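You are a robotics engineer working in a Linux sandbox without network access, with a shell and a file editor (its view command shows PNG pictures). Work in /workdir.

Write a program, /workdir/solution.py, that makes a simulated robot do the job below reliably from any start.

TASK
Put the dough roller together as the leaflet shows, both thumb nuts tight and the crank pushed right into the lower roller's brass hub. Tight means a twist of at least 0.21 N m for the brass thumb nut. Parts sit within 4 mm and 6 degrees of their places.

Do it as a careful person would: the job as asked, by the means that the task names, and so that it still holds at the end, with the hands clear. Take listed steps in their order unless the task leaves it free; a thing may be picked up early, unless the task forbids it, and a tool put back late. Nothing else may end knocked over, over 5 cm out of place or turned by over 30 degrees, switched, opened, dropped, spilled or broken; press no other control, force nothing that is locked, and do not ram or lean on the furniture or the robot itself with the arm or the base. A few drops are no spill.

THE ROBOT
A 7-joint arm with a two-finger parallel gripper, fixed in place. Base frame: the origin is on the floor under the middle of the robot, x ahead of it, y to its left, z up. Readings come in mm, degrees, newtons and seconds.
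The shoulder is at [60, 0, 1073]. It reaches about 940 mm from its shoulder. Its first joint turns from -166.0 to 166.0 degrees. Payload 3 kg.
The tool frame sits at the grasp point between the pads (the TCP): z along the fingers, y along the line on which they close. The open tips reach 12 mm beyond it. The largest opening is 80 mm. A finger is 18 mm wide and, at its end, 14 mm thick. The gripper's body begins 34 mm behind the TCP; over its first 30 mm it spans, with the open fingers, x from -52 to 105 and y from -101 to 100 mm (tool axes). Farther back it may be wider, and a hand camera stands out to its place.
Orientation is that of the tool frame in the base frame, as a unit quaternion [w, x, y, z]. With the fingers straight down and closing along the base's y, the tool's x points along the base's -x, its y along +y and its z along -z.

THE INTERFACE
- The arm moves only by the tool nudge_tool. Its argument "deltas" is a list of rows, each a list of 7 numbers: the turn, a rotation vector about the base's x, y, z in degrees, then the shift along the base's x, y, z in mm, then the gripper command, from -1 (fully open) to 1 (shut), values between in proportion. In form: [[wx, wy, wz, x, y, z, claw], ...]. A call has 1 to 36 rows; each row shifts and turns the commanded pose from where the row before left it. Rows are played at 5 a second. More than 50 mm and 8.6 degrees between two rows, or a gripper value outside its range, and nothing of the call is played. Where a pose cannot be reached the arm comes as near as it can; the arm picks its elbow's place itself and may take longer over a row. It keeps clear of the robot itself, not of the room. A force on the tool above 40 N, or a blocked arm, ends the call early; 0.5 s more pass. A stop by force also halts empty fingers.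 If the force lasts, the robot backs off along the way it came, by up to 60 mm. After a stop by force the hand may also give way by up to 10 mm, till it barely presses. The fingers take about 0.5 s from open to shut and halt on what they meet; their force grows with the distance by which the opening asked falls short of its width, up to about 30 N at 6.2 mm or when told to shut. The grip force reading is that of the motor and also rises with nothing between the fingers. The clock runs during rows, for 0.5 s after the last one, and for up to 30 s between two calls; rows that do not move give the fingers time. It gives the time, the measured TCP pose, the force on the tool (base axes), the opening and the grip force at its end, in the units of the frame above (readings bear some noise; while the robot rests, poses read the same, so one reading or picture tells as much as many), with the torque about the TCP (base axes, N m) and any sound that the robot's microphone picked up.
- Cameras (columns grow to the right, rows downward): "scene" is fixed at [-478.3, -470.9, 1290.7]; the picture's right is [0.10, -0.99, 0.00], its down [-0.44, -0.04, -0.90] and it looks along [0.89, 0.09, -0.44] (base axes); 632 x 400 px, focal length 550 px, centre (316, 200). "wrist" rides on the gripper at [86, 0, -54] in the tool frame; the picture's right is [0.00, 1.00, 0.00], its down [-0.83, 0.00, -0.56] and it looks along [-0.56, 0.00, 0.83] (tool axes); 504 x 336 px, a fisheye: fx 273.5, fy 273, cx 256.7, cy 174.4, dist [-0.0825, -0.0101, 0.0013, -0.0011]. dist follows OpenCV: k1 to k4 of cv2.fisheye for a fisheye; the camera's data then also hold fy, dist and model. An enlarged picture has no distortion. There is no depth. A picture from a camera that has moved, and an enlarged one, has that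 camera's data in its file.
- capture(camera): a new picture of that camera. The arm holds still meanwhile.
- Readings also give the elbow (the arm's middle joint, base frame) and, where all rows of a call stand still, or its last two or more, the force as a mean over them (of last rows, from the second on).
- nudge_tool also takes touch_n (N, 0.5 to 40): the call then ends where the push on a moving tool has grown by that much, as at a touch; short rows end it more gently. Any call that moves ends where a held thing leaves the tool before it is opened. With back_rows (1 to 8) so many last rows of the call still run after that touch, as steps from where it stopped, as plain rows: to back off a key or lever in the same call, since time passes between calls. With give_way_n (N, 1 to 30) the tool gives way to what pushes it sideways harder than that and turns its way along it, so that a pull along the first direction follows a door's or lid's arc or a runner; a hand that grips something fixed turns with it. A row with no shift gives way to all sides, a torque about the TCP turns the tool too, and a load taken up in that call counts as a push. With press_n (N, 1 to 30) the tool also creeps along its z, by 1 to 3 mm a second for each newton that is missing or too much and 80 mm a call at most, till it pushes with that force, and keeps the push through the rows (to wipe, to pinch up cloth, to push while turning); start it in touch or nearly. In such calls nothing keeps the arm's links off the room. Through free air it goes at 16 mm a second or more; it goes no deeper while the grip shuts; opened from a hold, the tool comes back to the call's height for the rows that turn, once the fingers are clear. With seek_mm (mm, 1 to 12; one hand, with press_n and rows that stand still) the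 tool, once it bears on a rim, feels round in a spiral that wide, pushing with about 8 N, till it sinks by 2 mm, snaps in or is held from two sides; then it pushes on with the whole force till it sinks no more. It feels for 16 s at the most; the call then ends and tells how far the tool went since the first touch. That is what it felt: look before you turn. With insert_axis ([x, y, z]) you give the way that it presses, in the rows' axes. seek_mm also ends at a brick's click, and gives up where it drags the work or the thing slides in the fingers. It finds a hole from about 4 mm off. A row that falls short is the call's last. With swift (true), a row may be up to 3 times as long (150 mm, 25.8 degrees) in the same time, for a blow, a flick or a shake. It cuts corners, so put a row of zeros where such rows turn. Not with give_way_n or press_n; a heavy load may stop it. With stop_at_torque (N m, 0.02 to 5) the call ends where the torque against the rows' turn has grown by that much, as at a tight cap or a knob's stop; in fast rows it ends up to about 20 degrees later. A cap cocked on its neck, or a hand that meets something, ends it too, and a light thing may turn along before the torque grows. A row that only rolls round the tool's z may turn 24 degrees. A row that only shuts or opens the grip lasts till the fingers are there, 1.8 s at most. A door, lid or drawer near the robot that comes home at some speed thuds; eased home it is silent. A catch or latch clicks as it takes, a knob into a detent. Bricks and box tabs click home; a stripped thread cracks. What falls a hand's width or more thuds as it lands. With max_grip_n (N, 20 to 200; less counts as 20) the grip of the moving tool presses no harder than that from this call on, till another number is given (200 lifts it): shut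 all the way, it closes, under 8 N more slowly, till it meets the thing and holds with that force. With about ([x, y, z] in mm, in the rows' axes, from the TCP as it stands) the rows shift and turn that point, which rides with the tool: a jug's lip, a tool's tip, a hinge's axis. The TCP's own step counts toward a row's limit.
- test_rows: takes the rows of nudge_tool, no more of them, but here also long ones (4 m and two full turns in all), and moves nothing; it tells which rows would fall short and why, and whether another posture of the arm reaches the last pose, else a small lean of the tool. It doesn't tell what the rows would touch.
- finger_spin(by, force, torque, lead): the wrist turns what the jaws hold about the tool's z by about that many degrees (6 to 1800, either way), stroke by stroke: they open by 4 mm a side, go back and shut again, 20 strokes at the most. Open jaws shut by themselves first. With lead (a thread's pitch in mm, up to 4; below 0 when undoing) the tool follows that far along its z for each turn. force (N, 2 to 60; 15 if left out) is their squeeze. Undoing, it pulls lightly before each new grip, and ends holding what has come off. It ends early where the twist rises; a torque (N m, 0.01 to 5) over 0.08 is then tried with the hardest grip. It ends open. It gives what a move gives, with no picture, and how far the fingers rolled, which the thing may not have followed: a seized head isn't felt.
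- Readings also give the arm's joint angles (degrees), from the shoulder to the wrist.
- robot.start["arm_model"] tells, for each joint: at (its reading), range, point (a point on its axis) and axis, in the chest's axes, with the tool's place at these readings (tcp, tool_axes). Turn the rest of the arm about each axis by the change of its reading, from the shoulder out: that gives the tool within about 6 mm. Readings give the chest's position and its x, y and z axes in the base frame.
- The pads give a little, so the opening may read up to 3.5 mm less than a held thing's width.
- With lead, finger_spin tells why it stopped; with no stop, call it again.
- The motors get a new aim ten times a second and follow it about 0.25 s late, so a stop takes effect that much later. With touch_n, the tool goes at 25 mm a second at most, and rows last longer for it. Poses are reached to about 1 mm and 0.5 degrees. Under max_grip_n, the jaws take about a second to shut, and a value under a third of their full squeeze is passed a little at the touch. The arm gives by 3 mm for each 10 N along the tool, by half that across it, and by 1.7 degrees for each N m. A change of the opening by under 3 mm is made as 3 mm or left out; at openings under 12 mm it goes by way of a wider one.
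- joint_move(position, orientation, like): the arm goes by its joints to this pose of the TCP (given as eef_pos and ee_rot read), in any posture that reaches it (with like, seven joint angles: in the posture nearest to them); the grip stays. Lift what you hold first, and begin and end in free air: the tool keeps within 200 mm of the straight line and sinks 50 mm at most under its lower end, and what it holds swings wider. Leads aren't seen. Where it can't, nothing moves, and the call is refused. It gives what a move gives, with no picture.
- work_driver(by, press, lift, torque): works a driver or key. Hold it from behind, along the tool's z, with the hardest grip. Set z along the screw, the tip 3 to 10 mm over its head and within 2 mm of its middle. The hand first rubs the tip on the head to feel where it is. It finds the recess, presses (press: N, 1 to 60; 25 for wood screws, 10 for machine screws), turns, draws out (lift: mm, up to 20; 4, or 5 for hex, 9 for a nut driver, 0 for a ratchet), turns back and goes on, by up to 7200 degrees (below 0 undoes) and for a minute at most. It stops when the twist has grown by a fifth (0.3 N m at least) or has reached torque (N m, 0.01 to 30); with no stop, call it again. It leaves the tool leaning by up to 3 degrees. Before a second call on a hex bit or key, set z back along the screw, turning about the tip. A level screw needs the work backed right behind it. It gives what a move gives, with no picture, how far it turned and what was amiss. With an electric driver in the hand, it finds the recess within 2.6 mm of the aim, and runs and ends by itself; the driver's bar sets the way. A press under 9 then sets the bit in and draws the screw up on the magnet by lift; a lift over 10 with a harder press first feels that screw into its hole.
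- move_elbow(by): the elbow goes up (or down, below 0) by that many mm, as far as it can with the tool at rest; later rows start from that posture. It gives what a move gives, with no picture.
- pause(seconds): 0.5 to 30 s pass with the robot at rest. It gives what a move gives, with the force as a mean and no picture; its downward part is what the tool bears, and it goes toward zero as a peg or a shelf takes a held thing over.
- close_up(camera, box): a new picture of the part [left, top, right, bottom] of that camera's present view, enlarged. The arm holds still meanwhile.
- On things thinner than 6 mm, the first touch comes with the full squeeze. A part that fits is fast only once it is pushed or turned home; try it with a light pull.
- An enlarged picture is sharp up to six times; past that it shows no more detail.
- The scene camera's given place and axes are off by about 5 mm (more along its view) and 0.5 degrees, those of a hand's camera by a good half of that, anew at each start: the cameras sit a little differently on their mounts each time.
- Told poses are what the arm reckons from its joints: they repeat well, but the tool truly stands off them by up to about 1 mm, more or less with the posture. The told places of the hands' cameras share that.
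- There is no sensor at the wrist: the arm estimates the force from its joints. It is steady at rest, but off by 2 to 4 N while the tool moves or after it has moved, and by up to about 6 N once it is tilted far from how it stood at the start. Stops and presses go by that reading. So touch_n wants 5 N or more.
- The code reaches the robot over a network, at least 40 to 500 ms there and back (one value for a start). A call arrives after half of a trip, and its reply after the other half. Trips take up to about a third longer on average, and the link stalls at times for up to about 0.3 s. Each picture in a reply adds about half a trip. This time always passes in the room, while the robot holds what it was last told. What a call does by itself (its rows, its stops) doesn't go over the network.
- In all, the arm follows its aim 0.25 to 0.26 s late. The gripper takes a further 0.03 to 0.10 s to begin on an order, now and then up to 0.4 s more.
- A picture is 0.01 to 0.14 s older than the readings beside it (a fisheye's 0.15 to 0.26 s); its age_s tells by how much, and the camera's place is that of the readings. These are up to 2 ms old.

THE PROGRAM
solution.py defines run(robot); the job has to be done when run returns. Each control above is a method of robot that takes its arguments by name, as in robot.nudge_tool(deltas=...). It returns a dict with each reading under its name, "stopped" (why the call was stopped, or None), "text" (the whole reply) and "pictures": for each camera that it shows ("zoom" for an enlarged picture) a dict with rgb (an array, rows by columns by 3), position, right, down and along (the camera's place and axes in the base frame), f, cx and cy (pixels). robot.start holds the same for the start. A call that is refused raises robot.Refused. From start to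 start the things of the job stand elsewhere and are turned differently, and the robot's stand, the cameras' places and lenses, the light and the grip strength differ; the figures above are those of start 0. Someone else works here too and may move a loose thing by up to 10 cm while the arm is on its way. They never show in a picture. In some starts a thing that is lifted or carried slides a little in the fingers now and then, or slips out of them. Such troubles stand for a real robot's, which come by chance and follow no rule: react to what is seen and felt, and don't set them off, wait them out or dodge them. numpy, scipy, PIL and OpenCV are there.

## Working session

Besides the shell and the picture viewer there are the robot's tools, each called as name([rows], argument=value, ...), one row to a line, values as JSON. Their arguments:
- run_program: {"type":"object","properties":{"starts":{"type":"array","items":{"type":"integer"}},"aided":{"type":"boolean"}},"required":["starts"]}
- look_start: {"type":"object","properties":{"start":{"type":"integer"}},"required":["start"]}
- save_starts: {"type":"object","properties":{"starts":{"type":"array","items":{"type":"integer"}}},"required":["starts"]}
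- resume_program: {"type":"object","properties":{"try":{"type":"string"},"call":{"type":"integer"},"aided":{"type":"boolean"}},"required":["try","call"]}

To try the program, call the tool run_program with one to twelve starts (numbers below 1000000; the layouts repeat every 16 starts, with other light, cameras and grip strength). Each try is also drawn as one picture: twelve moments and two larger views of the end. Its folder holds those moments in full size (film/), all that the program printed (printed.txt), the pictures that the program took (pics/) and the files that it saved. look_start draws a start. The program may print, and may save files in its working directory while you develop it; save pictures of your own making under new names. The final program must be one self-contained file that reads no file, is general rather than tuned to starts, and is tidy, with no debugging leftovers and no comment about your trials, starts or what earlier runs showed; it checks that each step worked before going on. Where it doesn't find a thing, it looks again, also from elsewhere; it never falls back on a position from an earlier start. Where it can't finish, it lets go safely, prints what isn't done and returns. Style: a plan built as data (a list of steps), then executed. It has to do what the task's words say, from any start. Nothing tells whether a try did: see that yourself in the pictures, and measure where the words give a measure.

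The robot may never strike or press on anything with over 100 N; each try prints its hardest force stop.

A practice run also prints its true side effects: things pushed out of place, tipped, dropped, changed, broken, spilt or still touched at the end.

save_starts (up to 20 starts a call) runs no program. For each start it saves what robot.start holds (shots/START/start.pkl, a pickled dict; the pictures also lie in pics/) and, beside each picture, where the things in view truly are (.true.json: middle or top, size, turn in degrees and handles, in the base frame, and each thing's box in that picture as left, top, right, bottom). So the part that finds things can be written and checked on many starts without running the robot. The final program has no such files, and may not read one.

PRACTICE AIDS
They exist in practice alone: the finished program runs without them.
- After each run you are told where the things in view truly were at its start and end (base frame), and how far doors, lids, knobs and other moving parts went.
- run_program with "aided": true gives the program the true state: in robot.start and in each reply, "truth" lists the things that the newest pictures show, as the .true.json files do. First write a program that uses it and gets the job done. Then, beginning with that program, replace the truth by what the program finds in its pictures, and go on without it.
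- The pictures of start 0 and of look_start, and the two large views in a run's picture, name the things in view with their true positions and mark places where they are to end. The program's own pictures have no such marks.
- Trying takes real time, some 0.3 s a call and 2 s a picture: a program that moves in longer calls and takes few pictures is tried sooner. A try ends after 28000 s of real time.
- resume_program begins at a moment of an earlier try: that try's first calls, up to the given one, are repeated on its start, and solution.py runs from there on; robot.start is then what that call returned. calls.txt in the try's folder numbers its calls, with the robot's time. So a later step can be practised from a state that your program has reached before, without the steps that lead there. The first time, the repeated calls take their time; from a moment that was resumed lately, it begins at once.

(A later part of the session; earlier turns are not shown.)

```bash
cd /workdir && cat src/40_world.py src/35_survey.py
```

```text
# ---------------------------------------------------------------- the things and the room between them

SAME = np.eye(4)
HALF_TURNS = (SAME, turn(180 * Z))
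PITCHES = (0, 4, -4, 8, -8, 12, -12, 16, -16, 24, 32, 42)


@dataclass
class Grasp:
    cost: float
    pose: np.ndarray                     # of the tool, in the part's axes
    width: float                         # the jaws' gap when they hold


def grasps(width, places, yaws, best=0, rolls=(0,), cost=0):
    """Grasps from above, each with a cost that grows with its lean from the best pitch."""
    return [Grasp(cost + (abs(pitch - best) + abs(wrapped(roll, 0, 180))) / 8,
                  shift(*place) @ turn(roll * X) @ downward(yaw, pitch), width)
            for place in places for yaw in yaws for pitch in PITCHES for roll in rolls]


def tilts(width, half, height, yaws):
    """Slanting grasps that turn a toppled part up by a quarter turn; the last quarter costs least.

    half is half the part's length across the jaws.
    """
    low = 21.0                           # a slanting hand needs its TCP this far over the table
    ways = ((5, 55, 1, low), (5, -35, -1, low), (8, 145, 1, height - low), (8, -125, -1, height - low))
    return [Grasp(cost, turn(yaw * Z) @ shift(side * (low - half), 0, z) @ downward(0, pitch), width)
            for yaw in yaws for cost, pitch, side, z in ways]


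def pinches(shape, rest):
    """Shallow grasps that only serve to move a small part, lying in this rest, out of a tight place."""
    points, found = carry(rest, shape.wire), []
    top = (*carry(rest, shape.middle)[:2], points[:, 2].max() + TIP - 9)
    for yaw, pitch, aside in box(range(0, 360, 90), (0, 22, -22, 44, -44), (0, 6, -6, 12, -12)):
        tool = shift(*top) @ downward(yaw) @ shift(aside) @ turn(pitch * Y)
        x, y, z = carry(inverse(tool), points).T
        y, wider = (y[(abs(x) < half) & (z < TIP + deeper)] for half, deeper in ((4, -2), (9, 1)))
        if len(y) and np.ptp(wider) - np.ptp(y) < 1:
            tool = tool @ shift(y=(y.min() + y.max()) / 2)
            found.append(Grasp(12 + abs(pitch) / 12 + abs(aside) / 4, inverse(rest) @ tool, np.ptp(y)))
    return found


def dots(xs, ys, zs, counts):
    """A grid of points between these limits."""
    return box(*(np.linspace(*ends, count) for ends, count in zip((xs, ys, zs), counts)))


def level(half_x, half_y, z, counts):
    return dots((-half_x, half_x), (-half_y, half_y), (z, z), (*counts, 1))


@dataclass(eq=False)
class Kind:
    name: str
    shape: Shape
    looks: list                          # (colour, points in the shape's axes that show it)
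    count: int = 1
    grasps: list = ()
    twins: tuple = HALF_TURNS            # the turns that make no difference to its seat
    play: tuple = (10, 1.5, 8, 1, 16, 1)  # how far it may have slid in the jaws, in the tool's axes
    rests: tuple = (SAME,)               # how it can lie on the table, the right way up first
    lying: tuple = ()                    # for each rest, the edges that show clearly, where these are not all
    extras: list = ()                    # further grasps, to stand it up or move it

    @property
    def colours(self):
        return list(dict.fromkeys(colour for colour, _ in self.looks))

    @property
    def small(self):
        return self.shape.radius < SMALL

    @cached_property
    def ways_aside(self):
        """All grasps by which it can be moved to another place on the table."""
        rests = [rest @ spin for rest in self.rests for spin in HALF_TURNS[:1 + (abs(rest[2, 2]) < 0.5)]]
        more = [grasp for rest in rests if self.small for grasp in pinches(self.shape, rest)]
        return sorted([*self.grasps, *self.extras, *more], key=lambda grasp: grasp.cost)

    @property
    def spins(self):
        """The twins that turn it about its own z."""
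        return [twin for twin in self.twins if twin[2, 2] > 0.999]

    def seen(self, pose):
        """The shape to look for when it lies loose at this pose."""
        pairs = zip(self.rests, self.lying)
        return min(pairs, key=lambda pair: abs(pair[0][2, 2] - pose[2, 2]))[1] if self.lying else self.shape


ROLLS = (0, 10, -10, 20, -20, 30, -30)
ALONG, ACROSS, ROUND = (0, 180), (90, -90), range(0, 360, 30)
FIXTURES = ("frame", "leaflet")
CRADLE_LIFT = 5.2                        # the cradle holds the rollers this far off the table
ON_SIDE = (shift(z=12.5) @ turn(90 * Y), shift(z=15.9) @ turn(90 * X))
HANDLE_GRASPS = grasps(15.0, box((52,), (CRANK_THROW,), (5, 7)), ALONG)
BOARD = np.outer((10, 45), (0, 0.55, 1))[:, None]
BARREL_LOOKS = (PALE, level(64, 9, 6, (7, 2)))
KINDS = {kind.name: kind for kind in (
    Kind("frame", FRAME,
         [(WOOD, level(104, 67, 22, (6, 4))), (GREEN, dots((-85, 85), (-24, 24), (45, 145), (2, 2, 4)))]),
    Kind("leaflet", LEAFLET,
         [(PALE, np.vstack(level(180, 0, 0, (9, 1)) + BOARD)), (PALE, np.vstack(level(200, 0, 0, (2, 1)) + BOARD)),
          (TABLE, level(200, 0, 0, (7, 1)) - 12 * Y), (TABLE, level(225, 12, 0, (2, 3)))], twins=(SAME,)),
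    Kind("bridge plate", PLATE, [(GREEN, level(90, 29, 6, (7, 3)))], grasps=grasps(13.8, [(0, 0, 21)], ALONG)),
    Kind("cradle", CRADLE, [(WOOD, box((-88, -80, 80, 88), (-60, -52, -16, 0, 16, 52, 60), (24,)))]),
    Kind("drive roller", DRIVE, [BARREL_LOOKS, (BRASS, level(8, 4, 0, (3, 2)) + 112 * X)],
         grasps=grasps(44.4, [(0, 0, 3)], ALONG, 16, ROLLS) + grasps(44.4, [(26, 0, 3)], ALONG, 4, ROLLS, cost=2),
         twins=tuple(turn(roll * X) for roll in ROLLS), rests=(shift(z=BARREL),), lying=(DRIVE_ENDS,)),
    Kind("flour pan", PAN, [(PALE, level(70, 51, 12, (6, 4)))],
         grasps=grasps(2.5, box((0,), (-53.7, 53.7), (19,)), ALONG)
         + grasps(2.5, box((-25, 25), (-53.7, 53.7), (19,)), ALONG, cost=1.5)
         + grasps(2.5, box((-72.7, 72.7), (0,), (19,)), ACROSS, cost=2), play=(8, 0.4, 5, 0.6, 8, 0.6),
         extras=grasps(2.5, box((-55, 55), (-53.7, 53.7), (19,)), ALONG, cost=5)
         + grasps(2.5, box((-72.7, 72.7), (-35, 35), (19,)), ACROSS, cost=5)),
    Kind("plain roller", PLAIN, [BARREL_LOOKS, (PALE, box((-94, -82, 82, 94), (0,), (2,)))],
         grasps=grasps(44.4, [(0, 0, 3)], ALONG, 8, ROLLS),
         twins=tuple(turn(roll * X) @ half for roll in ROLLS for half in HALF_TURNS),
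         rests=(shift(z=BARREL),), lying=(PLAIN_ENDS,)),
    Kind("crank", CRANK,
         [(RED, level(18, 3, 0, (5, 2)) + (58, CRANK_THROW, 0)),
          (PALE, np.vstack([box((5, 14, 23), (0,), (0,)), box((32,), (0, 12, 24, 36), (0,))]))],
         grasps=HANDLE_GRASPS + grasps(15.0, box((52,), (CRANK_THROW,), (-5, -7)), ALONG, rolls=(180,))
         + grasps(4.2, [(32.1, 27, 6)], ACROSS, cost=2) + grasps(4.2, [(32.1, 27, -6)], ACROSS, rolls=(180,), cost=2),
         twins=tuple(turn(roll * X) for roll in range(0, 360, 90)), play=(8, 1.5, 6, 14, 10, 1),
         rests=(shift(z=8), shift(z=8) @ turn(180 * X))),
    Kind("bearing block", BLOCK, [(PALE, dots((-8, 8), (-9, 9), (6, 40), (2, 2, 4)))], count=4,
         grasps=grasps(24.8, [(0, 0, 42)], ACROSS) + grasps(23.7, [(0, 0, 47)], ALONG, cost=2),
         rests=(SAME, *ON_SIDE, shift(z=46.4) @ turn(180 * Y)),
         extras=tilts(24.8, 15.9, 46.4, ACROSS) + tilts(31.5, 12.5, 46.4, ALONG)),
    Kind("pressure pad", PAD, [(BLACK, dots((-8, 8), (-9, 9), (4, 13), (3, 3, 2)))], count=2,
         grasps=grasps(24.2, [(0, 0, 21)], ACROSS) + grasps(31.5, box((-9, 9), (0,), (16,)), ALONG, cost=2),
         rests=(SAME, *ON_SIDE), extras=tilts(24.2, 15.9, 15.7, ACROSS) + tilts(31.5, 12.5, 15.7, ALONG)),
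    Kind("thumb nut", NUT, [(BRASS, ring(2, (0, 0), 9, 14, 10))], count=2, grasps=grasps(28.8, [(0, 0, 16)], ROUND),
         twins=tuple(turn(yaw * Z) for yaw in ROUND), play=(8, 1.5, 6, 1, 16, 0),
         rests=(SAME, shift(z=14.3) @ turn(90 * Y), shift(z=16.8) @ turn(180 * Y)),
         lying=(NUT, NUT_SIDE, NUT_UNDER), extras=tilts(28.8, 14.3, 16.8, ROUND)),
)}


@dataclass(eq=False)
class Thing:
    kind: Kind
    pose: np.ndarray
    doubt: float = 3.0                   # how far off its pose may be
    seat: np.ndarray = None              # its place in the frame's axes, once it sits there
    stray: bool = False                  # it lies on the frame, but not in a seat
    inspected: bool = False              # its pose was found in close views from several sides

    @property
    def shape(self):
        return self.kind.shape

    @property
    def middle(self):
        return carry(self.pose, self.shape.middle)


class Trouble(Exception):
    """Something did not go as planned; the step has to be tried again."""


MOST_LEAN = 57.0
SOCKET_ROLLS = (-34, -11, 11, 34)
VAGUE = 6.0                              # the doubt of a part whose edges don't fit well
TABLE_DEPTH = 333.0                      # roughly how far the table lies under the shoulder; the frame tells it exactly


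@dataclass
class World:
    """What stands where, and the ways that the hand can take between it."""

    arm: Arm
    table: float                         # its height
    things: list
    ground: np.ndarray = None            # the table's outline

    CRUISE = 58.0                        # the hand travels above the height of the loose parts
    MARGIN = 12.0                        # and keeps this far from all else

    def all(self, name):
        return [thing for thing in self.things if thing.kind.name == name]

    def loose(self, name):
        """The parts of that name to be fitted next: one that lies on the frame comes first, a vague one last."""
        things = [thing for thing in self.all(name) if thing.seat is None]
        return [one for one in things if one.stray] or [one for one in things if one.doubt < VAGUE] or things

    @property
    def frame(self):
        return self.all("frame")[0]

    @property
    def built(self):
        return [thing for thing in self.things if thing.seat is not None]

    def move_frame(self, pose):
        self.frame.pose = pose
        for thing in self.built:
            thing.pose = pose @ thing.seat

    def near(self, place, but=None, reach=200):
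        """(shape, pose) of the things that may hide something at this place."""
        return [(thing.shape, thing.pose) for thing in self.things
                if thing is not but and np.linalg.norm(thing.middle - place) < thing.shape.radius + reach]

    def clashes(self, thing):
        """Whether a thing would reach deep into another one."""
        return any(other.shape.gap_to(thing.shape, inverse(other.pose) @ thing.pose) < -7
                   for other in self.things if other is not thing)

    def room(self, bodies, things=None, floor=0.0):
        """The least room between these (shape, pose) and the things or the table."""
        least = FAR
        for shape, pose in bodies:
            corners = carry(pose, shape.corners)
            low, high = corners.min(0), corners.max(0)
            least = min(least, low[2] - self.table - floor)
            for thing in self.things if things is None else things:
                other = carry(thing.pose, thing.shape.corners)
                if np.maximum(other.min(0) - high, low - other.max(0)).max() - thing.doubt < least:
                    least = min(least, thing.shape.gap_to(shape, inverse(thing.pose) @ pose) - thing.doubt)
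        return least

    def hand_room(self, tool, gap, things=None, floor=0.0):
        return self.room([(HAND, tool), (fingers_shape(round(gap)), tool)], things, floor)

    def spare(self, tool):
        """The degrees that the joints have to spare at a pose; below zero where the arm can't be."""
        spare, middles = self.arm.posture(tool)
        rooms = [thing.shape.distance(carry(inverse(thing.pose), middles)).min() - thing.doubt - ARM_RADIUS
                 for thing in self.things if thing.shape.radius > 100]
        return min([spare] + rooms)

    def leg(self, pose, height, pull):
        """Poses that lead up from a pose to a height, eased towards a handier posture where a joint's range ends."""
        poses, inward = [pose], unit((self.arm.shoulder - pose[:3, 3]) * (1, 1, 0))
        while poses[-1][2, 3] < height - 0.1:
            pose = shift(z=min(35, height - pose[2, 3])) @ pose
            for _ in range(8):
                if self.arm.posture(pose)[0] > 2:
                    break
                radius, _, _, yaw, _, _ = self.arm.polar(pose)
                pose = stepped(pose, -3 * int((yaw - 45) / 130) * Z, 10 * np.sign(radius - 500) * inward)
            poses.append(pose)
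        return poses + [shift(*(part * inward)) @ pose for part in range(40, pull + 1, 40)]

    def riding_room(self, tool, load, floor=0.0):
        """The room round the hand and its load, which is (shape, pose in the hand) or None."""
        riders = [(HAND, SAME), (fingers_shape(round(self.arm.gap)), SAME)] + ([load] if load else [])
        return self.room([(shape, tool @ pose) for shape, pose in riders], floor=floor)

    def clear(self, poses, load, margin, floor=0.0):
        between = (stepped(one, *(share * part for part in step_between(one, other)))
                   for one, other in zip(poses, poses[1:]) for share in (1 / 3, 2 / 3))
        return all(self.riding_room(pose, load, floor) > margin for pose in chain(poses, between)) \
            and all(self.spare(pose) > 0 for pose in poses)

    def low_way(self, goal, load):
        """As much of the way to a goal as a load can be carried just over the loose parts."""
        start = self.arm.aim
        bottom = min(carry(start @ load[1], load[0].corners)[:, 2].min(), start[2, 3] - TIP)
        way = [shift(z=self.table + self.CRUISE + 8 - bottom) @ start]
        if not -10 < way[0][2, 3] - start[2, 3] < 40:
            return []
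        for pose in self.arm.arc(way[0], shift(z=way[0][2, 3] - goal[2, 3]) @ goal):
            if not self.clear([way[-1], pose], load, self.MARGIN) or self.room([(HAND, pose)], [self.frame]) < 20:
                break
            way.append(pose)
        return way if len(way) > 1 else []

    def route(self, goal, load):
        """The lowest clear way to a goal: up, round the shoulder and down; None if there is none."""
        start = self.arm.aim
        ends = min(self.riding_room(start, load), self.riding_room(goal, load), 4.0) - 2.0
        if max(apart(start, goal)) < 15 and ends > 0:
            return [goal]
        lowest = max(start[2, 3], goal[2, 3])
        ways = [(rise + 1.5 * pull, rise, pull) for rise in range(0, 330, 22) for pull in (0, 40, 80, 160)]
        for _, rise, pull in sorted(ways):
            if lowest + rise < self.table + 420 or rise == 0:
                up, down = self.leg(start, lowest + rise, pull), self.leg(goal, lowest + rise, pull)
                across = self.arm.arc(up[-1], down[-1])
                if self.clear(up[-1:] + across, load, self.MARGIN, self.CRUISE - self.MARGIN) \
                        and self.clear(up[1:], load, ends) and self.clear(down[1:], load, ends):
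                    return up[1:] + up[-1:] + across + down[::-1]
< truncated lines 293-327 >
..., (1, 10)):
            opening = grasp.width + slack
            room = self.hand_room(tool, opening, others, -FAR)
            if room > 1 + cost and self.hand_room(tool, opening, [replace(thing, doubt=1.0)]) > 0.9:
                spare = min(self.spare(tool), self.spare(self.above(tool)))
                return (cost + max(0, 6 - room) / 2 + max(0, 15 - spare) / 5, opening) if spare > 2 else None
        return None

    def placing(self, step, grasp, limit=np.inf, twins=None):
        """(cost, seat in the frame's axes, the distance from it at which the hand has to let go), or None."""
        kind, frame, best, opening = KINDS[step.part], self.frame, None, grasp.width + 7
        fitted = [frame] + self.built
        around = [thing for thing in self.things if thing not in fitted and thing.kind is not kind]
        way = frame.pose[:3, :3] @ step.way
        shorts = np.arange(0, step.drop + 0.1, 1.0)
        tools = [(frame.pose @ step.seat @ twin @ grasp.pose, twin) for twin in twins or kind.twins]
        costs = [abs(tool[2, 1]) * 6 + abs(self.arm.polar(tool)[3] - 45) / 200 for tool, _ in tools]

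        def free(tool):
            return self.room([(HAND, tool)], fitted) > 1 and self.hand_room(tool, opening, fitted) > 0

        for k in np.argsort(costs):
            tool, twin = tools[k]
            if costs[k] > limit or lean(tool) > 50:
                continue
            first = bisect_left(shorts, True, key=lambda distance: free(shift(*(distance * way)) @ tool))
            if first < len(shorts):
                ends = [shift(*(distance * way)) @ tool for distance in (shorts[first], step.hover)]
                room = min(self.hand_room(end, opening, around) for end in ends)
                room = min(room, self.room([(kind.shape, ends[1] @ inverse(grasp.pose))], around))
                room = min([room] + [self.hand_room(shift(z=z) @ ends[1], opening, fitted) - 2 for z in (0, 30, 60)])
                spare = min(self.spare(end) for end in ends)
                cost = costs[k] + shorts[first] / 2 + max(0, 6 - room) / 2 + max(0, 15 - spare) / 5
                if room > 0 and spare > 2 and cost < limit:
                    best, limit = (cost, step.seat @ twin, shorts[first]), cost
        return best

    def crank_fits(self, roll):
        """Whether the hand can put the crank into a socket that is turned by this angle, once all else is built."""
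        things = [thing for thing in self.things if not thing.kind.grasps]
        things += [Thing(KINDS[step.part], self.frame.pose @ step.seat, 0.3, step.seat)
                   for step in PLAN[:-1] if step.part]
        steps = (replace(PLAN[-1], seat=PLAN[-1].seat @ turn((roll + more) * X)) for more in (-3, 3))
        return all(any(replace(self, things=things).placing(step, grasp) for grasp in HANDLE_GRASPS) for step in steps)

    def crank_choices(self, back=0.0):
        """For how many of the socket's rolls the crank can be put in, with the frame drawn back that far."""
        frame = replace(self.frame, pose=self.frame.pose @ shift(-back))
        world = replace(self, things=[frame if thing is self.frame else thing for thing in self.things])
        return sum(world.crank_fits(roll) for roll in SOCKET_ROLLS)

    def choose(self, step):
        """The best (thing, grasp, opening) that leads straight to a step's seat, or None."""
        best, limit = None, np.inf
        for grasp in sorted(KINDS[step.part].grasps, key=lambda one: one.cost):
            takings = [(self.taking(thing, grasp), thing) for thing in self.loose(step.part) if grasp.cost < limit]
            takings = [(grasp.cost + taking[0], taking[1], thing) for taking, thing in takings if taking]
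            if takings:
                cost, opening, thing = min(takings, key=lambda one: one[0])
                placing = self.placing(step, grasp, limit - cost)
                if placing:
                    best, limit = (thing, grasp, opening), cost + placing[0]
        return best

    def spot(self, part, grasp):
        """A free pose on the table at which a part can be put down from this grasp and taken anew, or None."""
        kind, others = part.kind, [thing for thing in self.things if thing is not part]
        places = np.insert(places_within(self.ground, 35, kind.shape.radius + 40), 2, self.table, axis=1)
        free = np.array([thing.shape.distance(carry(inverse(thing.pose), places + 10 * Z)) for thing in others])
        tall = np.array([thing.kind.name == "leaflet" for thing in others])
        radii = np.linalg.norm((places - self.arm.shoulder)[:, :2], axis=1)
        merit = np.minimum((free - 100 * tall[:, None]).min(0), 125) - abs(radii - 520) / 6 \
            - np.linalg.norm(places - self.frame.middle, axis=1) / 20
        fitting = (free.min(0) > 0.75 * kind.shape.radius + 15) & (radii < 800)
        places = places[fitting][np.argsort(-merit[fitting])[:16]]
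        for rest in kind.rests:
            onward = kind.grasps[:1] if rest is kind.rests[0] else [one for one in kind.extras if one.cost < grasp.cost]
            rest = min((rest @ spin for spin in kind.spins), key=lambda one: lean(one @ grasp.pose))
            if abs((rest @ grasp.pose)[2, 1]) > 0.3 or lean(rest @ grasp.pose) > MOST_LEAN:
                continue
            for limit, place in product((0.5, np.inf), places):
                things = [Thing(kind, shift(*place) @ turn(yaw * Z) @ rest) for yaw in ROUND]
                for thing in sorted(things, key=lambda one: abs(self.arm.polar(one.pose @ grasp.pose)[3] - 45)):
                    roomy = self.room([(kind.shape, thing.pose)], others, -FAR) > 20
                    takings = (self.taking(thing, one, part) for one in (grasp, *onward))
                    easy = (taking is not None and taking[0] < limit for taking in takings)
                    if roomy and next(easy) and (not onward or any(easy)):
                        return thing.pose
        return None

    def way_aside(self, things):
        """(thing, grasp, opening) for the first of these things that can be moved to a free spot, or None."""
        for thing in things:
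            takings = [(self.taking(thing, grasp), grasp) for grasp in thing.kind.ways_aside]
            takings = [(grasp.cost + taking[0], grasp, taking[1]) for taking, grasp in takings if taking]
            for _, grasp, opening in sorted(takings, key=lambda one: one[0])[:6]:
                if self.spot(thing, grasp) is not None:
                    return thing, grasp, opening
        return None

    def choose_aside(self, step):
        """The way to move a step's part to where it can be taken, or else to move what is in its way."""
        parts = self.loose(step.part)
        hindrances = (other for other in self.things for part in parts
                      if other.seat is None and other.kind.grasps and other is not part
                      and np.linalg.norm(other.middle - part.middle) < 200
                      and any(self.taking(part, grasp, other) for grasp in part.kind.ways_aside))
        return self.way_aside(chain(parts, hindrances))


# ---------------------------------------------------------------- finding things by their colours

TABLE, WOOD, GREEN, PALE, BRASS, BLACK, RED, TAKEN = range(8)
# log(red / green), log(green / blue) and log(brightness) as against the table's, then their spreads
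TINTS = np.array([(0, 0, 0, 0.07, 0.05, 0.4), (-0.19, 0.28, 0.15, 0.08, 0.09, 0.4), (-0.82, 0.04, -0.2, 0.16, 0.1, 0.4),
                  (-0.37, -0.04, 0.35, 0.08, 0.06, 0.28), (-0.12, 0.85, -0.1, 0.15, 0.22, 0.5),
                  (-0.38, -0.11, -0.48, 0.09, 0.05, 0.22), (0.42, 0, 0, 0.12, 0.07, 0.4)], np.float32)
TABLE_TINT = (0.45, 0.15)
SMALL = 35.0                             # the colours of a thing with a smaller radius don't tell how it is turned


def colours_of(rgb):
    """For each pixel, how likely each of the colours is."""
    red, green, blue = np.log(cv2.GaussianBlur(rgb.astype(np.float32), (0, 0), 0.8) + 6).transpose(2, 0, 1)
    tints = np.dstack([red - green, green - blue, (red + green + blue) / 3])
    table = np.array([*TABLE_TINT, 4.6])
    for window in (0.14, 0.1, 0.07, 0.05):
        chosen = tints[(abs(tints[..., :2] - table[:2]) < window).all(2)]
        table = np.median(chosen, axis=0) if len(chosen) > 1500 else table
    misfit = ((((tints - table)[:, :, None] - TINTS[:, :3]) / TINTS[:, 3:]) ** 2).sum(3)
    odds = (1 + misfit / 6) ** -5
    odds = np.dstack([odds, np.full(red.shape, 1e-3)])
    return (odds / odds.sum(2, keepdims=True)).astype(np.float32)


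def carved(cells, views, masks, others):
    """The cells that lie on the masks of all views that show them. Where a mask is not a number, it tells nothing."""
    shown = np.full((len(views), len(cells)), np.nan)
    for row, view, mask in zip(shown, views, masks):
        pixels = view.project(cells)
        columns, rows = pixels[view.inside(pixels)].round().astype(int).T
        row[view.inside(pixels)] = cv2.GaussianBlur(mask, (0, 0), 2)[rows, columns]
    likely = np.nansum(shown, 0) > 1.2
    cells, shown = cells[likely], shown[:, likely]
    for (row, view), (shape, pose) in product(zip(shown, views), others):
        row[shape.hides(carry(inverse(pose), cells), carry(inverse(pose), view.eye))] = np.nan
    return cells[np.nansum(shown, 0) > 0.5 * np.isfinite(shown).sum(0) + 0.35]


def lumps(points, radius):
    """The middles of the two largest heaps of points."""
    middles = []
    while len(points) > 5 and len(middles) < 2:
        middles.append(points[max(KDTree(points).query_ball_point(thinned(points, 200), radius), key=len)].mean(0))
        points = points[np.linalg.norm(points - middles[-1], axis=1) > 1.5 * radius]
    return middles


def places_within(corners, step, margin=0.0):
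    """The points of a level grid that lie inside a convex outline."""
    places = lattice(np.ptp(corners, axis=0) / 2, step) + (corners.min(0) + corners.max(0)) / 2
    sides = ConvexHull(corners).equations
    return places[(places @ sides[:, :2].T + sides[:, 2]).max(1) < -margin]


class Survey:
    """Pictures of the table, in which one thing after another is found and then blanked out."""

    def __init__(self, views, table, shoulder):
        self.views, self.table = views, table
        self.colours = [colours_of(view.rgb) for view in views]
        for view, colours in zip(views, self.colours):
            rows, columns = np.indices(colours.shape[:2])
            if view.dist is not None:
                rim = np.hypot(columns - view.middle[0], rows - view.middle[1]) > 0.93 * view.focal[0]
                colours[rim | (rows > 0.88 * len(rows))] = 0
            colours[view.silhouette(*view.covers[0], 8)] = 0
            colours[[0, -1]] = colours[:, [0, -1]] = 0
        cells = lattice((1000, 1000), 10) + shoulder[:2]
        mask = self.share(self.at_height(cells)[:, None], [TABLE]).reshape(201, 201) > 0.6
        _, labels, sizes, _ = cv2.connectedComponentsWithStats(cv2.erode(mask.astype(np.uint8), None))
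        top = cells[labels.ravel() == 1 + sizes[1:, -1].argmax()] if mask.sum() > 400 else cells
        self.ground, self.shoulder = top[ConvexHull(top).vertices], shoulder

    def at_height(self, places):
        return np.insert(places, 2, self.table, axis=-1)

    def share(self, points, colours):
        """For each set of points, the share that the pictures show in one of these colours. Near views count more."""
        found, seen = 0.0, 0.0
        for view, shown in zip(self.views, self.colours):
            columns, rows = np.moveaxis(np.clip(view.project(points) + 0.5, 0, view.size - 1).astype(int), -1, 0)
            mean = shown[rows, columns].mean(1) * view.scale(points.mean(1))[:, None] ** 3
            found, seen = found + mean[:, colours].sum(1), seen + mean.sum(1)
        return found / (seen + 0.03)

    def blank(self, thing):
        """Takes a found thing out of the pictures."""
        others = ~np.isin(range(8), thing.kind.colours) & (TABLE not in thing.kind.colours)
        for view, shown in zip(self.views, self.colours):
            covered = view.silhouette(thing.shape, thing.pose, 2)
            kept = shown * others
            # Another colour only counts as something else in front of the thing where it fills a patch.
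            patch = cv2.morphologyEx(kept.sum(2), cv2.MORPH_OPEN, np.ones((7, 7))) > 0.6
            shown[covered & ~patch] = 0.3 * shown[covered & ~patch].sum(1, keepdims=True) * np.eye(8)[TAKEN]

    def guesses(self, kind, rest):
        """Up to three poses, in this rest, at which a kind's colours match, as (score, pose), the best first."""
        colours, shape = kind.colours, kind.shape
        middle = carry(rest, kind.looks[0][1]).mean(0)
        rest, step = shift(*(-middle * (1, 1, 0))) @ rest, np.clip(shape.radius / 12, 4, 10)
        main = carry(rest, kind.looks[0][1])
        footprint, ways = carry(rest, shape.corners), ring(2, (0, 0), 1, 0, 8)
        footprint[:, 2] = footprint[:, 2].min()
        rim = footprint[(footprint @ ways.T).argmax(0)] + 8 * ways
        rim = np.vstack([rim, (rim + np.roll(rim, 1, 0)) / 2])
        places = self.at_height(places_within(self.ground, step, -20 if kind.grasps else shape.radius / 3 - 10))
        places = places[np.linalg.norm(places - self.shoulder, axis=1) < REACH + shape.radius]
        showing = places[self.share(places[:, None] + middle[2] * Z, colours[:1]) > 0.25]
        hollow = np.linalg.norm(main[:, :2], axis=1).min()
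        places = places[KDTree(showing).query(places, distance_upper_bound=hollow + 1)[0] < np.inf]
        yaws = np.arange(0, 360, np.degrees(2 * step / shape.radius)) if shape.radius > SMALL else (0, 45)
        rows = [np.zeros((0, 5))]
        for yaw in yaws if len(places) else ():
            turned = turn(yaw * Z)
            rough = self.share(places[:, None] + carry(turned, thinned(main, 6)), colours[:1])
            chosen = places[np.argsort(-rough)[:400]]
            if TABLE in colours:
                rough *= self.share(places[:, None] + carry(turned @ rest, kind.looks[-1][1][::3]), [TABLE])
                chosen = places[np.argsort(-rough)[:100]]
            inside = [self.share(chosen[:, None] + carry(turned @ rest, points), [colour])
                      for colour, points in kind.looks]
            outside = self.share(chosen[:, None] + carry(turned, rim), colours[:1]) * (TABLE not in colours)
            scores = np.prod(inside, axis=0) ** (1 / len(inside)) * (1 - 0.8 * outside)
            rows.append(np.c_[scores, np.full(len(chosen), yaw), chosen][scores > 0.35])
        rows, found = np.vstack(rows), []
        while len(rows) and len(found) < 3:
            score, yaw, *place = rows[rows[:, 0].argmax()]
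            found.append((score, shift(*place) @ turn(yaw * Z) @ rest))
            rows = rows[np.linalg.norm(rows[:, 2:] - place, axis=1) > 15 + shape.radius / 4]
        return found
```

```bash
cd /workdir && sed -n 286,412p src/70_job.py; echo ------; sed -n 290,330p src/40_world.py
```

```text
        return distance < 6 and angle < 16

    def take(self, thing, grasp, opening):
        """Picks a thing up; tells False if a closer look calls for another plan."""
        arm, world = self.arm, self.world
        self.set_jaws(opening)
        self.travel(world.above(thing.pose @ grasp.pose))
        if not self.sight(thing) or not world.taking(thing, grasp):
            return False
        tool = thing.pose @ grasp.pose
        arm.settle(world.above(tool))
        over = arm.aim
        self.move(shift(z=tool[2, 3] - arm.pose[2, 3]) @ over, touch_n=TOUCH, mm=5)
        if arm.pose[2, 3] - tool[2, 3] > 2.5:
            self.move(over, mm=20)
            raise Trouble(f"the fingers met something on their way to the {thing.kind.name}")
        arm.open_to(0)
        if abs(arm.gap - grasp.width) > min(3.0, 0.5 * grasp.width):
            arm.open_to(opening)
            self.move(over, mm=20)
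            raise Trouble(f"the fingers did not close on the {thing.kind.name} as they should")
        world.things.remove(thing)
        self.held, self.grasp, thing.stray, thing.inspected = thing, grasp, False, False
        self.move(shift(z=12) @ arm.aim, mm=6)
        self.move(over, mm=20)
        return True

    def check_grasp(self, beside=(), others=()):
        """Measures how the held part sits in the fingers, in a view that also holds the points beside it."""
        part, arm = self.held, self.arm
        view = arm.look(np.vstack([carry(arm.pose @ inverse(self.grasp.pose), part.shape.corners), *beside]), 8)
        found = locate(part.shape, view.tool @ inverse(self.grasp.pose), [view], part.kind.play, others, view.tool)
        if found.support < FAIR:
            raise Trouble(f"the {part.kind.name} does not sit in the fingers as it did")
        self.grasp = replace(self.grasp, pose=inverse(found.pose) @ view.tool)
        return view

    def let_go(self, slack, rise):
        part, self.held = self.held, None
        part.pose = self.arm.pose @ inverse(self.grasp.pose)
        self.world.things.append(part)
        self.arm.open_to(self.grasp.width + slack)
        jaws = self.arm.pose[:3, 1]
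        self.move(shift(*(rise * unit(Z - jaws[2] * jaws))) @ self.arm.aim, mm=15)

    def set_down(self, pose):
        part, tool = self.held, pose @ self.grasp.pose
        over = self.world.above(tool)
        self.travel(shift(z=25) @ over)
        if self.move(shift(z=25) @ tool, mm=20):
            raise Trouble("the arm was stopped on its way")
        self.move(shift(z=-8) @ tool, touch_n=TOUCH, mm=3)
        self.let_go(12, over[2, 3] - self.arm.pose[2, 3])
        part.pose, part.doubt = pose, 3.0

    def put_down(self):
        """Sets the held part down on a free spot of the table, or else where it was taken from."""
        pose = self.world.spot(self.held, self.grasp)
        try:
            self.set_down(self.held.pose if pose is None else pose)
        except Trouble:
            if not self.held:
                raise
            self.set_down(self.held.pose)

    def fetch(self, step):
        """Takes a part for a step, first standing it up or moving it or its neighbours if need be."""
        world = self.world
        for _ in range(14):
            parts = world.loose(step.part)
            if not parts:
                raise Trouble(f"no {step.part} is to be seen")
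            direct = parts[0].doubt < VAGUE and world.choose(step)
            choice = direct or parts[0].doubt < VAGUE and world.choose_aside(step)
            if not choice:
                parts = [part for part in parts if not part.inspected]
                if not parts:
                    break
                if not self.inspect(parts[0]):
                    self.find_parts()
            elif self.take(*choice):
                if direct:
                    return
                self.put_down()
        raise Trouble(f"the hand can't get at the {step.part}")

    # ------------------------------------------------------------ fitting

    def line_up(self, step):
        """Brings the held part before its seat and measures both; gives the frame's pose and the placing."""
        world, part, looked = self.world, self.held, None
        frame, seat = world.frame, step.seat
        for _ in range(4):
            placing = looked is not None and world.placing(replace(step, seat=seat), self.grasp, twins=[SAME])
            placing = placing or world.placing(step, self.grasp)
            if placing is None:
                raise Trouble(f"the {part.kind.name} can't be fitted the way it is held")
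            _, seat, short = placing
            hover = frame.pose @ shift(*(step.hover * np.array(step.way))) @ seat @ self.grasp.pose
            if looked is not None and max(apart(hover, self.arm.pose)) < 8:
                return looked, seat, short
            self.travel(hover)
            fitted = [(thing.shape, thing.pose) for thing in world.built]
            at_post = 50 < abs(seat[0, 3]) < 95
            top = carry(frame.pose, box((-15, 15), (-40, 40), (125, STUD_TOP)) + seat[0, 3] * X)
            view = self.check_grasp([top] * int(at_post), fitted + [(FRAME, frame.pose)])
            found = fit(FRAME, frame.pose, [view], (1, 1, 0.3, 0.05, 0.05, 0.3), (2, 1.2, 0.8, 0.5),
                        fitted + [(part.shape, view.tool @ inverse(self.grasp.pose))], frame.pose @ seat)
            if found.count > 80 and found.support < 0.3:
                raise Trouble("the frame is not where it was")
            looked = found.pose if at_post and found.count > 80 and found.support > GOOD else frame.pose
        raise Trouble(f"the {part.kind.name} keeps sliding in the fingers")

    def insert(self, step):
        """Moves the held part into its seat, trying a little to each side if it catches."""
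        arm = self.arm
        for offset in DITHER:
            frame, seat, short = self.line_up(step)
            way = frame[:3, :3] @ step.way
            sides = [frame[:3, k] for k in range(3) if not step.way[k]]
            tool = shift(*(offset @ np.array(sides))) @ frame @ seat @ self.grasp.pose
            arm.settle(shift(*(step.hover * way)) @ tool, axes=sides)
            before, left = arm.aim, way @ (arm.pose - tool)[:3, 3] - short
            for force in (TOUCH, TOUCH + 4):
                self.move(shift(*(-(left + (0 if short else step.beyond)) * way)) @ arm.aim, touch_n=force, mm=4)
                left = way @ (arm.pose - tool)[:3, 3] - short
                if left < 0.8 and not step.firm:
------
                if self.clear(up[-1:] + across, load, self.MARGIN, self.CRUISE - self.MARGIN) \
                        and self.clear(up[1:], load, ends) and self.clear(down[1:], load, ends):
                    return up[1:] + up[-1:] + across + down[::-1]
        return None

    def viewpoint(self, points, yaw, pitch, distance, but=None, swing=180):
        """The clear tool pose, near to a wished one, from which the camera sees these points best."""
        middle, best, limit = (points.min(0) + points.max(0)) / 2, None, np.inf
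        others = self.near(middle, but)
        wishes = lattice((swing, 40, 20), 20) * (1, 0.6, 2) + (0, 0, 40)
        costs = abs(wishes) @ (1 / 120, 1 / 40, 1 / 80)
        for k in np.argsort(costs):
            tool = aimed(middle, *(wishes[k] + (yaw, pitch, distance)))
            if costs[k] < limit and self.hand_room(tool, self.arm.gap, floor=self.CRUISE - 20) > self.MARGIN + 3:
                hidden = np.zeros(len(points), bool)
                for other, place in others:
                    hidden |= other.hides(carry(inverse(place), points), (inverse(place) @ tool @ MOUNT)[:3, 3], -0.3)
                if costs[k] + 4 * hidden.mean() < limit and self.spare(tool) > 4:
                    best, limit = tool, costs[k] + 4 * hidden.mean()
        if best is None:
            raise Trouble("no place to look from")
        return best

    def above(self, tool):
        """Where the hand stops for a look on its way down to a grasp."""
        return shift(z=max(48, self.table + self.CRUISE + TIP + 10 - tool[2, 3])) @ tool

    def taking(self, thing, grasp, without=None):
        """(cost, opening) of a grasp on a thing where it lies, or None if the hand doesn't get there."""
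        tool = thing.pose @ grasp.pose
        others = [other for other in self.things if other not in (thing, without)]
        if lean(tool) > MOST_LEAN:
            return None
        for lift in (shift(z=z) for z in range(10, 170, 15) if thing.stray):
            load = self.room([(thing.shape, lift @ thing.pose)], others)
            if min(self.hand_room(lift @ tool, grasp.width + 10, others), load + 2) < 0:
                return None
        for cost, slack in ((0, 16), (1, 10)):
            opening = grasp.width + slack
            room = self.hand_room(tool, opening, others, -FAR)
            if room > 1 + cost and self.hand_room(tool, opening, [replace(thing, doubt=1.0)]) > 0.9:
```

```bash
cd /workdir && cat src/00_base.py src/60_plan.py src/80_run.py; cat /tmp/stuck.py; cat dev/rep.py; cat dev/trace.py
```

```text
"""Puts the dough roller together in the leaflet's order.

Lengths are in mm, angles in degrees, forces in N. Poses are 4 x 4 matrices. Every part has an
edge model that is fitted to pictures of the wrist camera: on the table, in the hand and in its seat.
"""
from bisect import bisect_left
from contextlib import contextmanager, suppress
from dataclasses import dataclass, replace
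from functools import cached_property, lru_cache
from itertools import chain, product

import cv2
import numpy as np
from scipy.spatial import ConvexHull, KDTree
from scipy.spatial.transform import Rotation

# ---------------------------------------------------------------- poses

X, Y, Z = np.eye(3)


def shift(x=0.0, y=0.0, z=0.0):
    pose = np.eye(4)
    pose[:3, 3] = x, y, z
    return pose


def turn(vector):
    """The turn about a rotation vector in degrees."""
    pose = np.eye(4)
    pose[:3, :3] = cv2.Rodrigues(np.radians(np.asarray(vector, float)))[0]
    return pose


def nudged(six):
    return shift(*six[:3]) @ turn(six[3:])


def inverse(pose):
    return np.linalg.inv(pose)


def carry(pose, points):
    return np.asarray(points, float) @ pose[:3, :3].T + pose[:3, 3]


def turn_vector(pose):
    return Rotation.from_matrix(pose[:3, :3]).as_rotvec(degrees=True)


def step_between(start, goal):
    """The turn about the base's axes and the shift that lead from one pose to another."""
    return turn_vector(goal @ inverse(start)), goal[:3, 3] - start[:3, 3]


def stepped(pose, angle, offset):
    moved = turn(angle) @ pose
    moved[:3, 3] = pose[:3, 3] + offset
    return moved


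def apart(one, other):
    """How far two poses differ: (mm, degrees)."""
    angle, offset = step_between(one, other)
    return np.linalg.norm(offset), np.linalg.norm(angle)


def heading(vector):
    return np.degrees(np.arctan2(vector[1], vector[0]))


def wrapped(angle, middle=0.0, period=360.0):
    return (angle - middle + period / 2) % period - period / 2 + middle


def unit(vectors):
    return vectors / (np.linalg.norm(vectors, axis=-1, keepdims=True) + 1e-12)


def thinned(items, most):
    return items[np.linspace(0, len(items) - 1, min(len(items), most)).astype(int)]


def downward(yaw, pitch=0.0):
    """Fingers down; at yaw 0 the camera is on the -x side, and a pitch raises the camera."""
    return turn(yaw * Z) @ turn(180 * Y) @ turn(pitch * Y)



# ---------------------------------------------------------------- the plan


@dataclass
class Step:
    text: str
    action: str                          # the method of Job that does it
    part: str = None
    seat: np.ndarray = None              # the part's place in the frame's axes
    hover: float = 0.0                   # the distance from the seat at which the part is still free
    drop: float = 0.0                    # the distance from the seat at which it may be let go
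    spans: tuple = (2, 2, 8, 3, 3, 3)    # how far from the seat it is looked for, along and about the seat's axes
    way: tuple = (0, 0, 1)               # from the seat to where the part comes from
    firm: bool = False                   # it gets a second, harder push even where the first one felt the stop
    beyond: float = 2.5                  # how far past the seat the hand feels for the stop


LOWER_AXLE, UPPER_AXLE, NUT_SEAT, SOCKET_DEPTH = 89.3, 136.3, 166.5, 25.8
ROLLER_SPANS, PAD_SPANS, NUT_SPANS = (4, 2, 8, 0, 4, 2), (2, 3, 8, 27, 3, 3), (2, 2, 8, 3, 3, 0)
PLAN = [
    Step("find the frame and the leaflet", "find_frame"),
    Step("measure the frame", "measure_frame"),
    Step("find the parts", "find_parts"),
    Step("choose the crank's side", "choose_side"),
    Step("make room for the crank", "make_room"),
    Step("flour pan onto the base", "put_in", "flour pan", shift(z=22), 142, 7),
    Step("look at the frame with the pan", "measure_frame"),
    Step("first lower bearing block", "put_in", "bearing block", shift(SLOT_X, 0, 50.5), 112, 48),
    Step("second lower bearing block", "put_in", "bearing block", shift(-SLOT_X, 0, 50.5), 112, 48),
    Step("drive roller", "put_in", "drive roller", shift(z=LOWER_AXLE), 100, 4, ROLLER_SPANS),
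    Step("turn its socket within the hand's reach", "turn_socket"),
    Step("look at the frame with one roller", "measure_frame"),
    Step("first upper bearing block", "put_in", "bearing block", shift(SLOT_X, 0, 97.5), 65, 6),
    Step("second upper bearing block", "put_in", "bearing block", shift(-SLOT_X, 0, 97.5), 65, 6),
    Step("plain roller", "put_in", "plain roller", shift(z=UPPER_AXLE), 53, 3, ROLLER_SPANS),
    Step("look at the frame with both rollers", "measure_frame"),
    Step("first pressure pad", "put_in", "pressure pad", shift(SLOT_X, 0, 144.5), 19, 9, PAD_SPANS),
    Step("second pressure pad", "put_in", "pressure pad", shift(-SLOT_X, 0, 144.5), 19, 9, PAD_SPANS),
    Step("bridge plate", "put_in", "bridge plate", shift(z=160.5), 28, 3),
    Step("look at the frame with the plate", "measure_frame"),
    Step("first thumb nut", "put_in", "thumb nut", shift(*STUDS[0], NUT_SEAT + 7.3), 15, 2, NUT_SPANS),
    Step("second thumb nut", "put_in", "thumb nut", shift(*STUDS[1], NUT_SEAT + 7.3), 15, 2, NUT_SPANS),
    Step("run both thumb nuts down", "run_down"),
    Step("tighten both thumb nuts", "tighten"),
    Step("look at the frame with the nuts", "measure_frame"),
    Step("crank into the brass hub", "put_crank", "crank", shift(HUB_END - SOCKET_DEPTH, 0, LOWER_AXLE),
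         SOCKET_DEPTH + 7, 0, (8, 1, 1, 180, 1, 1), way=(1, 0, 0), firm=True, beyond=8),
]


def run(robot):
    job = Job(robot)
    for number, step in enumerate(PLAN):
        if not job.carry_out(step):
            job.withdraw()
            print("Not done:", "; ".join(later.text for later in PLAN[number:]))
            return
    job.withdraw()
    print("The dough roller is put together.")
import sys,re; sys.path.insert(0,'/workdir/dev')
from rep import *
for run,name in (('045_start23','bearing block'),('045_start13','pressure pad')):
    L=open(f'/workdir/runs/{run}/log.txt').read().split('\n')
    a=int([re.search(r'#(\d+)',l)[1] for l in L if 'surveyed' in l][-1]); w=state(run,a)
    l=[l for l in L if 'inspected True' in l][-1]; v=np.array(l[l.index('[')+1:-1].split(),float); kind=KINDS[name]
    th=Thing(kind,nudged(v),1.0); leaf=w.all('leaflet')[0]
    print(run,'in leaflet',carry(inverse(leaf.pose),th.middle),'in frame',carry(inverse(w.frame.pose),th.middle),'up',th.pose[2,:3],'r',np.linalg.norm((th.middle-w.arm.shoulder)[:2]), leaf.doubt)
    w.things.append(th); base=th.pose
    for tw in (0,15,-15,30,-30):
        th.pose=shift(*th.middle)@turn(tw*Z)@shift(*-th.middle)@base
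        ok=[(g.cost,round(lean(th.pose@g.pose)),g.width) for g in kind.ways_aside if w.taking(th,g)]
        rows=[(min(w.hand_room(t,g.width+10,[leaf]),w.hand_room(t,g.width+10,[w.frame])),w.hand_room(t,g.width+10,[leaf]),w.hand_room(t,g.width+10,[w.frame]),w.spare(t),lean(t)) for g in kind.ways_aside if lean(t:=th.pose@g.pose)<57]
        print(tw,len(ok),np.array(ok[:2]).ravel(),'best',np.array(max(rows)),'best reachable',np.array(max([r for r in rows if r[3]>2],default=[0])))
"""replay helpers: load(run, n) -> dict with view, pose, spans, others, pivot"""
import glob, json, pickle, os, sys, numpy as np
from PIL import Image
exec(''.join(open(f).read() for f in sorted(glob.glob('/workdir/src/*.py'))))
np.set_printoptions(precision=1, suppress=True, linewidth=220)
def pics(run):
    out = []
    for f in sorted(glob.glob('/workdir/runs/%s/pics/*.json' % run), key=lambda s: int(os.path.basename(s).split('_')[0])):
        if 'true' in f: continue
        d = json.load(open(f)); d['file'] = f[:-5] + '.png'; out.append(d)
    return out
def mkview(d, mend, gap=80):
    d = dict(d); d['rgb'] = np.array(Image.open(d['file']).convert('RGB'))
    v = View(d, mend); v.covers = [(fingers_shape(round(gap)), v.tool)]; v.file = d['file']; return v
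_c = {}
def load(run, n):
    name, pose, spans, others, pivot, found, mend, tolds, gap = pickle.load(open('/workdir/runs/%s/o%03d.pkl' % (run, n), 'rb'))
    if run not in _c: _c[run] = pics(run)
    views = []
    for t in tolds:
        ds = [d for d in _c[run] if np.linalg.norm(np.array(d['position']) - t[:3, 3]) < 0.01 and np.linalg.norm(np.array(d['along']) - t[:3, 2]) < 0.002]
        views.append(mkview(ds[0], mend, gap))
    shape = KINDS[name].shape if name in KINDS else SOCKET
    return dict(name=name, shape=shape, pose=pose, spans=spans, others=[(KINDS[k].shape, p) for k, p in others], pivot=pivot, found=found, views=views)
def overlay(view, items, others=()):
    im = np.ascontiguousarray(view.rgb[..., ::-1])
    for k, (shape, pose) in enumerate(items):
        pts, _ = view.edges(shape, pose, others, 500)
        for u in view.project(carry(pose, pts)):
            cv2.circle(im, tuple((u * 8).round().astype(int)), 5, ((255, 0, 0), (255, 0, 255))[k % 2], -1, cv2.LINE_AA, 3)
    return im
def six(pose): return np.r_[pose[:3, 3], turn_vector(pose)]
class Fake:
    def __init__(s,n): s.start=pickle.load(open(f'/workdir/shots/{n}/start.pkl','rb'))
def state(run, call):
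    st=pickle.load(open(f'/workdir/runs/{run}/state{call}.pkl','rb'))
    return World(Arm(Fake(int(run.split('start')[1]) % 16)),st['table'],[Thing(KINDS[n],p,d,se) for n,p,d,se in st['things']],st['ground'])


# ======== development tracing ========
import sys, time, pickle, json, traceback
np.set_printoptions(precision=1, suppress=True, linewidth=220)
_log = open('log.txt', 'w', buffering=1); _t0 = time.time(); _n = [0]; _job = [None]
def log(*a): print('%4.0f' % (time.time() - _t0), *a, file=_log)
def six(pose): return np.r_[pose[:3, 3], turn_vector(pose)]
_names = {id(s): k.name for k in KINDS.values() for s in (k.shape, *k.lying)}
def draw(view, items, name, others=()):
    im = np.ascontiguousarray(view.rgb[..., ::-1])
    for k, (shape, pose) in enumerate(items):
        pts, _ = view.edges(shape, pose, others, 500)
        for u in view.project(carry(pose, pts)):
            cv2.circle(im, tuple((u * 8).round().astype(int)), 5, ((255, 0, 0), (255, 0, 255))[k % 2], -1, cv2.LINE_AA, 3)
    _n[0] += 1
    cv2.imwrite('o%03d_%s.jpg' % (_n[0], name.replace(' ', '_')), im); return _n[0]
_locate, _fit, _depth = locate, fit, [0]
def locate(shape, pose, views, spans, others=(), pivot=None, step=1.0, tries=3):
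    _depth[0] += 1; f = _locate(shape, pose, views, spans, others, pivot, step, tries); _depth[0] -= 1
    who = sys._getframe(1).f_code.co_name; who = sys._getframe(2).f_code.co_name if who == 'match' else who; name = _names.get(id(shape), 'socket'); pv = shift(*carry(pose, shape.middle)) if pivot is None else pivot
    n = draw(views[0], [(shape, f.pose)], who + '_' + name, others) if who != 'refine' and views else 0
    if who != 'refine' or f.support < 0.6 and spans[5] < 180: log('   ', who, name, 'o%d' % n, 'sup %.2f n %d' % (f.support, f.count), 'd', six(inverse(pv) @ f.pose @ inverse(pose) @ pv), *(('at', carry(f.pose, shape.middle), round(heading(f.pose[:3, 0])), 'up', f.pose[2, :3].round()) if who in ('refine', 'sight', 'inspect') else ()))
    if who != 'refine' and views: pickle.dump((name, pose, spans, [(_names[id(s)], p) for s, p in others], pivot, f.pose, views[0].mend, [v.told for v in views], _job[0].arm.gap), open('o%03d.pkl' % n, 'wb'))
    return f
def fit(shape, pose, views, slack, reaches=(3, 2, 1.2, 0.7, 0.5), others=(), pivot=None, mend_slack=None):
    f = _fit(shape, pose, views, slack, reaches, others, pivot, mend_slack)
    if not _depth[0]:
        pv = pose if pivot is None else pivot
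        log('    fit', _names.get(id(shape), 'socket'), 'sup %.2f n %d' % (f.support, f.count), 'd', six(inverse(pv) @ f.pose @ inverse(pose) @ pv), *(('at', six(f.pose), 'mend', six(views[0].mend)) if mend_slack else ()))
    return f
class Spy:
    def __init__(s, robot): s._r = robot; s.start = robot.start; s.Refused = robot.Refused; s.calls = 0
    def __getattr__(s, name):
        def call(**kw):
            r = getattr(s._r, name)(**kw); s.calls += 1
            s.__dict__.setdefault('gaps', []).append(r.get('finger_gap', 99))
            heard = [l for l in r['text'].split('\n') if 'heard' in l]
            if name == 'finger_spin': log('    spin #%d' % s.calls, kw, 'rolled', r['fingers rolled'], r['stopped'], r['wrist_torque'], *heard)
            elif name == 'joint_move': log('    joint_move #%d' % s.calls, np.round(kw['like']), '->', r['joint angles'], r['stopped'])
            elif r.get('stopped') or heard: log('    stop #%d' % s.calls, 'touch' if 'as far along' in (r.get('stopped') or '') else (r.get('stopped'), r.get('joint angles')), *heard, r.get('eef_pos'), 'F', r.get('ft_force'), 'gap', r.get('finger_gap'))
            return r
        return call
def _wrap(name, before=None, after=None):
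    old = getattr(Job, name)
    def new(self, *a, **k):
        if before: before(self, *a)
        try: r = old(self, *a, **k)
        except Trouble as e:
            if not getattr(e, 'seen', 0): log('  TROUBLE #%d' % self.robot.calls, name, e); e.seen = 1
            raise
        if after: after(self, r, *a)
        return r
    setattr(Job, name, new)
def _dump(job, step):
    log('STEP #%d' % job.robot.calls, step.text, 't', job.arm.reply['time_s'], 'J', np.round(job.arm.reply['joint angles']).astype(int))
    pickle.dump(dict(mend=job.arm.mend, table=job.world.table, ground=job.world.ground, claw=job.arm.claw, step=step.text, things=[(t.kind.name, t.pose, t.doubt, t.seat) for t in job.world.things]), open('state%d.pkl' % job.robot.calls, 'wb'))
_wrap('carry_out', _dump)
_wrap('take', lambda j, t, g, o: log('  take', t.kind.name, t.middle, 'cost', g.cost, 'open', o, 'lean', round(lean(t.pose @ g.pose))), lambda j, r, *a: log('  took', r, 'gap', j.arm.gap))
_wrap('insert', None, lambda j, r, step: log('  inserted', six(inverse(j.world.frame.pose @ r) @ j.arm.pose @ inverse(j.grasp.pose)), 'F', j.arm.reply['ft_force']))
_wrap('choose_side', None, lambda j, r, s: log('  side yaw', heading(j.world.frame.pose[:3, 0])))
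for _name in ('put_in', 'put_down', 'look_again', 'find_frame', 'measure_frame', 'tighten', 'put_crank', 'turn_socket'):
    if hasattr(Job, _name): _wrap(_name, (lambda n: lambda j, *a: n in ('put_down', 'look_again') and log('  ' + n))(_name))
_wrap('find_socket', None, lambda j, r: log('  socket', six(r)))
_wrap('measure_nut', None, lambda j, r, n, *a: log('  nut height %.1f' % r[1], n.seat[:2, 3]))
_wrap('wring', lambda j, n: j.robot.__dict__.update(gaps=[]), lambda j, r, n: log('  wrung #%d' % j.robot.calls, '%.2f' % r, *[g for g in j.robot.gaps if g < 35]))
_wrap('inspect', lambda j, t: log('  inspect #%d' % j.robot.calls, t.kind.name, t.middle), lambda j, r, t: log('  inspected', t in j.world.things, six(t.pose)))
_wrap('fallen', lambda j, k: (log('  fallen? #%d' % j.robot.calls, k.name), pickle.dump([v.told for v in j.portraits], open('portraits%d.pkl' % j.robot.calls, 'wb'))), lambda j, r, k: log('  fallen #%d' % j.robot.calls, *[carry(inverse(j.world.frame.pose), p) for p in r]))
_wrap('detect', None, lambda j, r, k, *a: log('  detect', k.name, None if r is None else (r.middle, 'up', r.pose[2, :3].round(1), r.doubt)))
_init = Job.__init__
def _new_init(self, robot):
    _init(self, robot); _job[0] = self
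Job.__init__ = _new_init
_run = run
def run(robot):
    try: _run(Spy(robot))
    except Exception: log(traceback.format_exc()); raise
    log('END')
```

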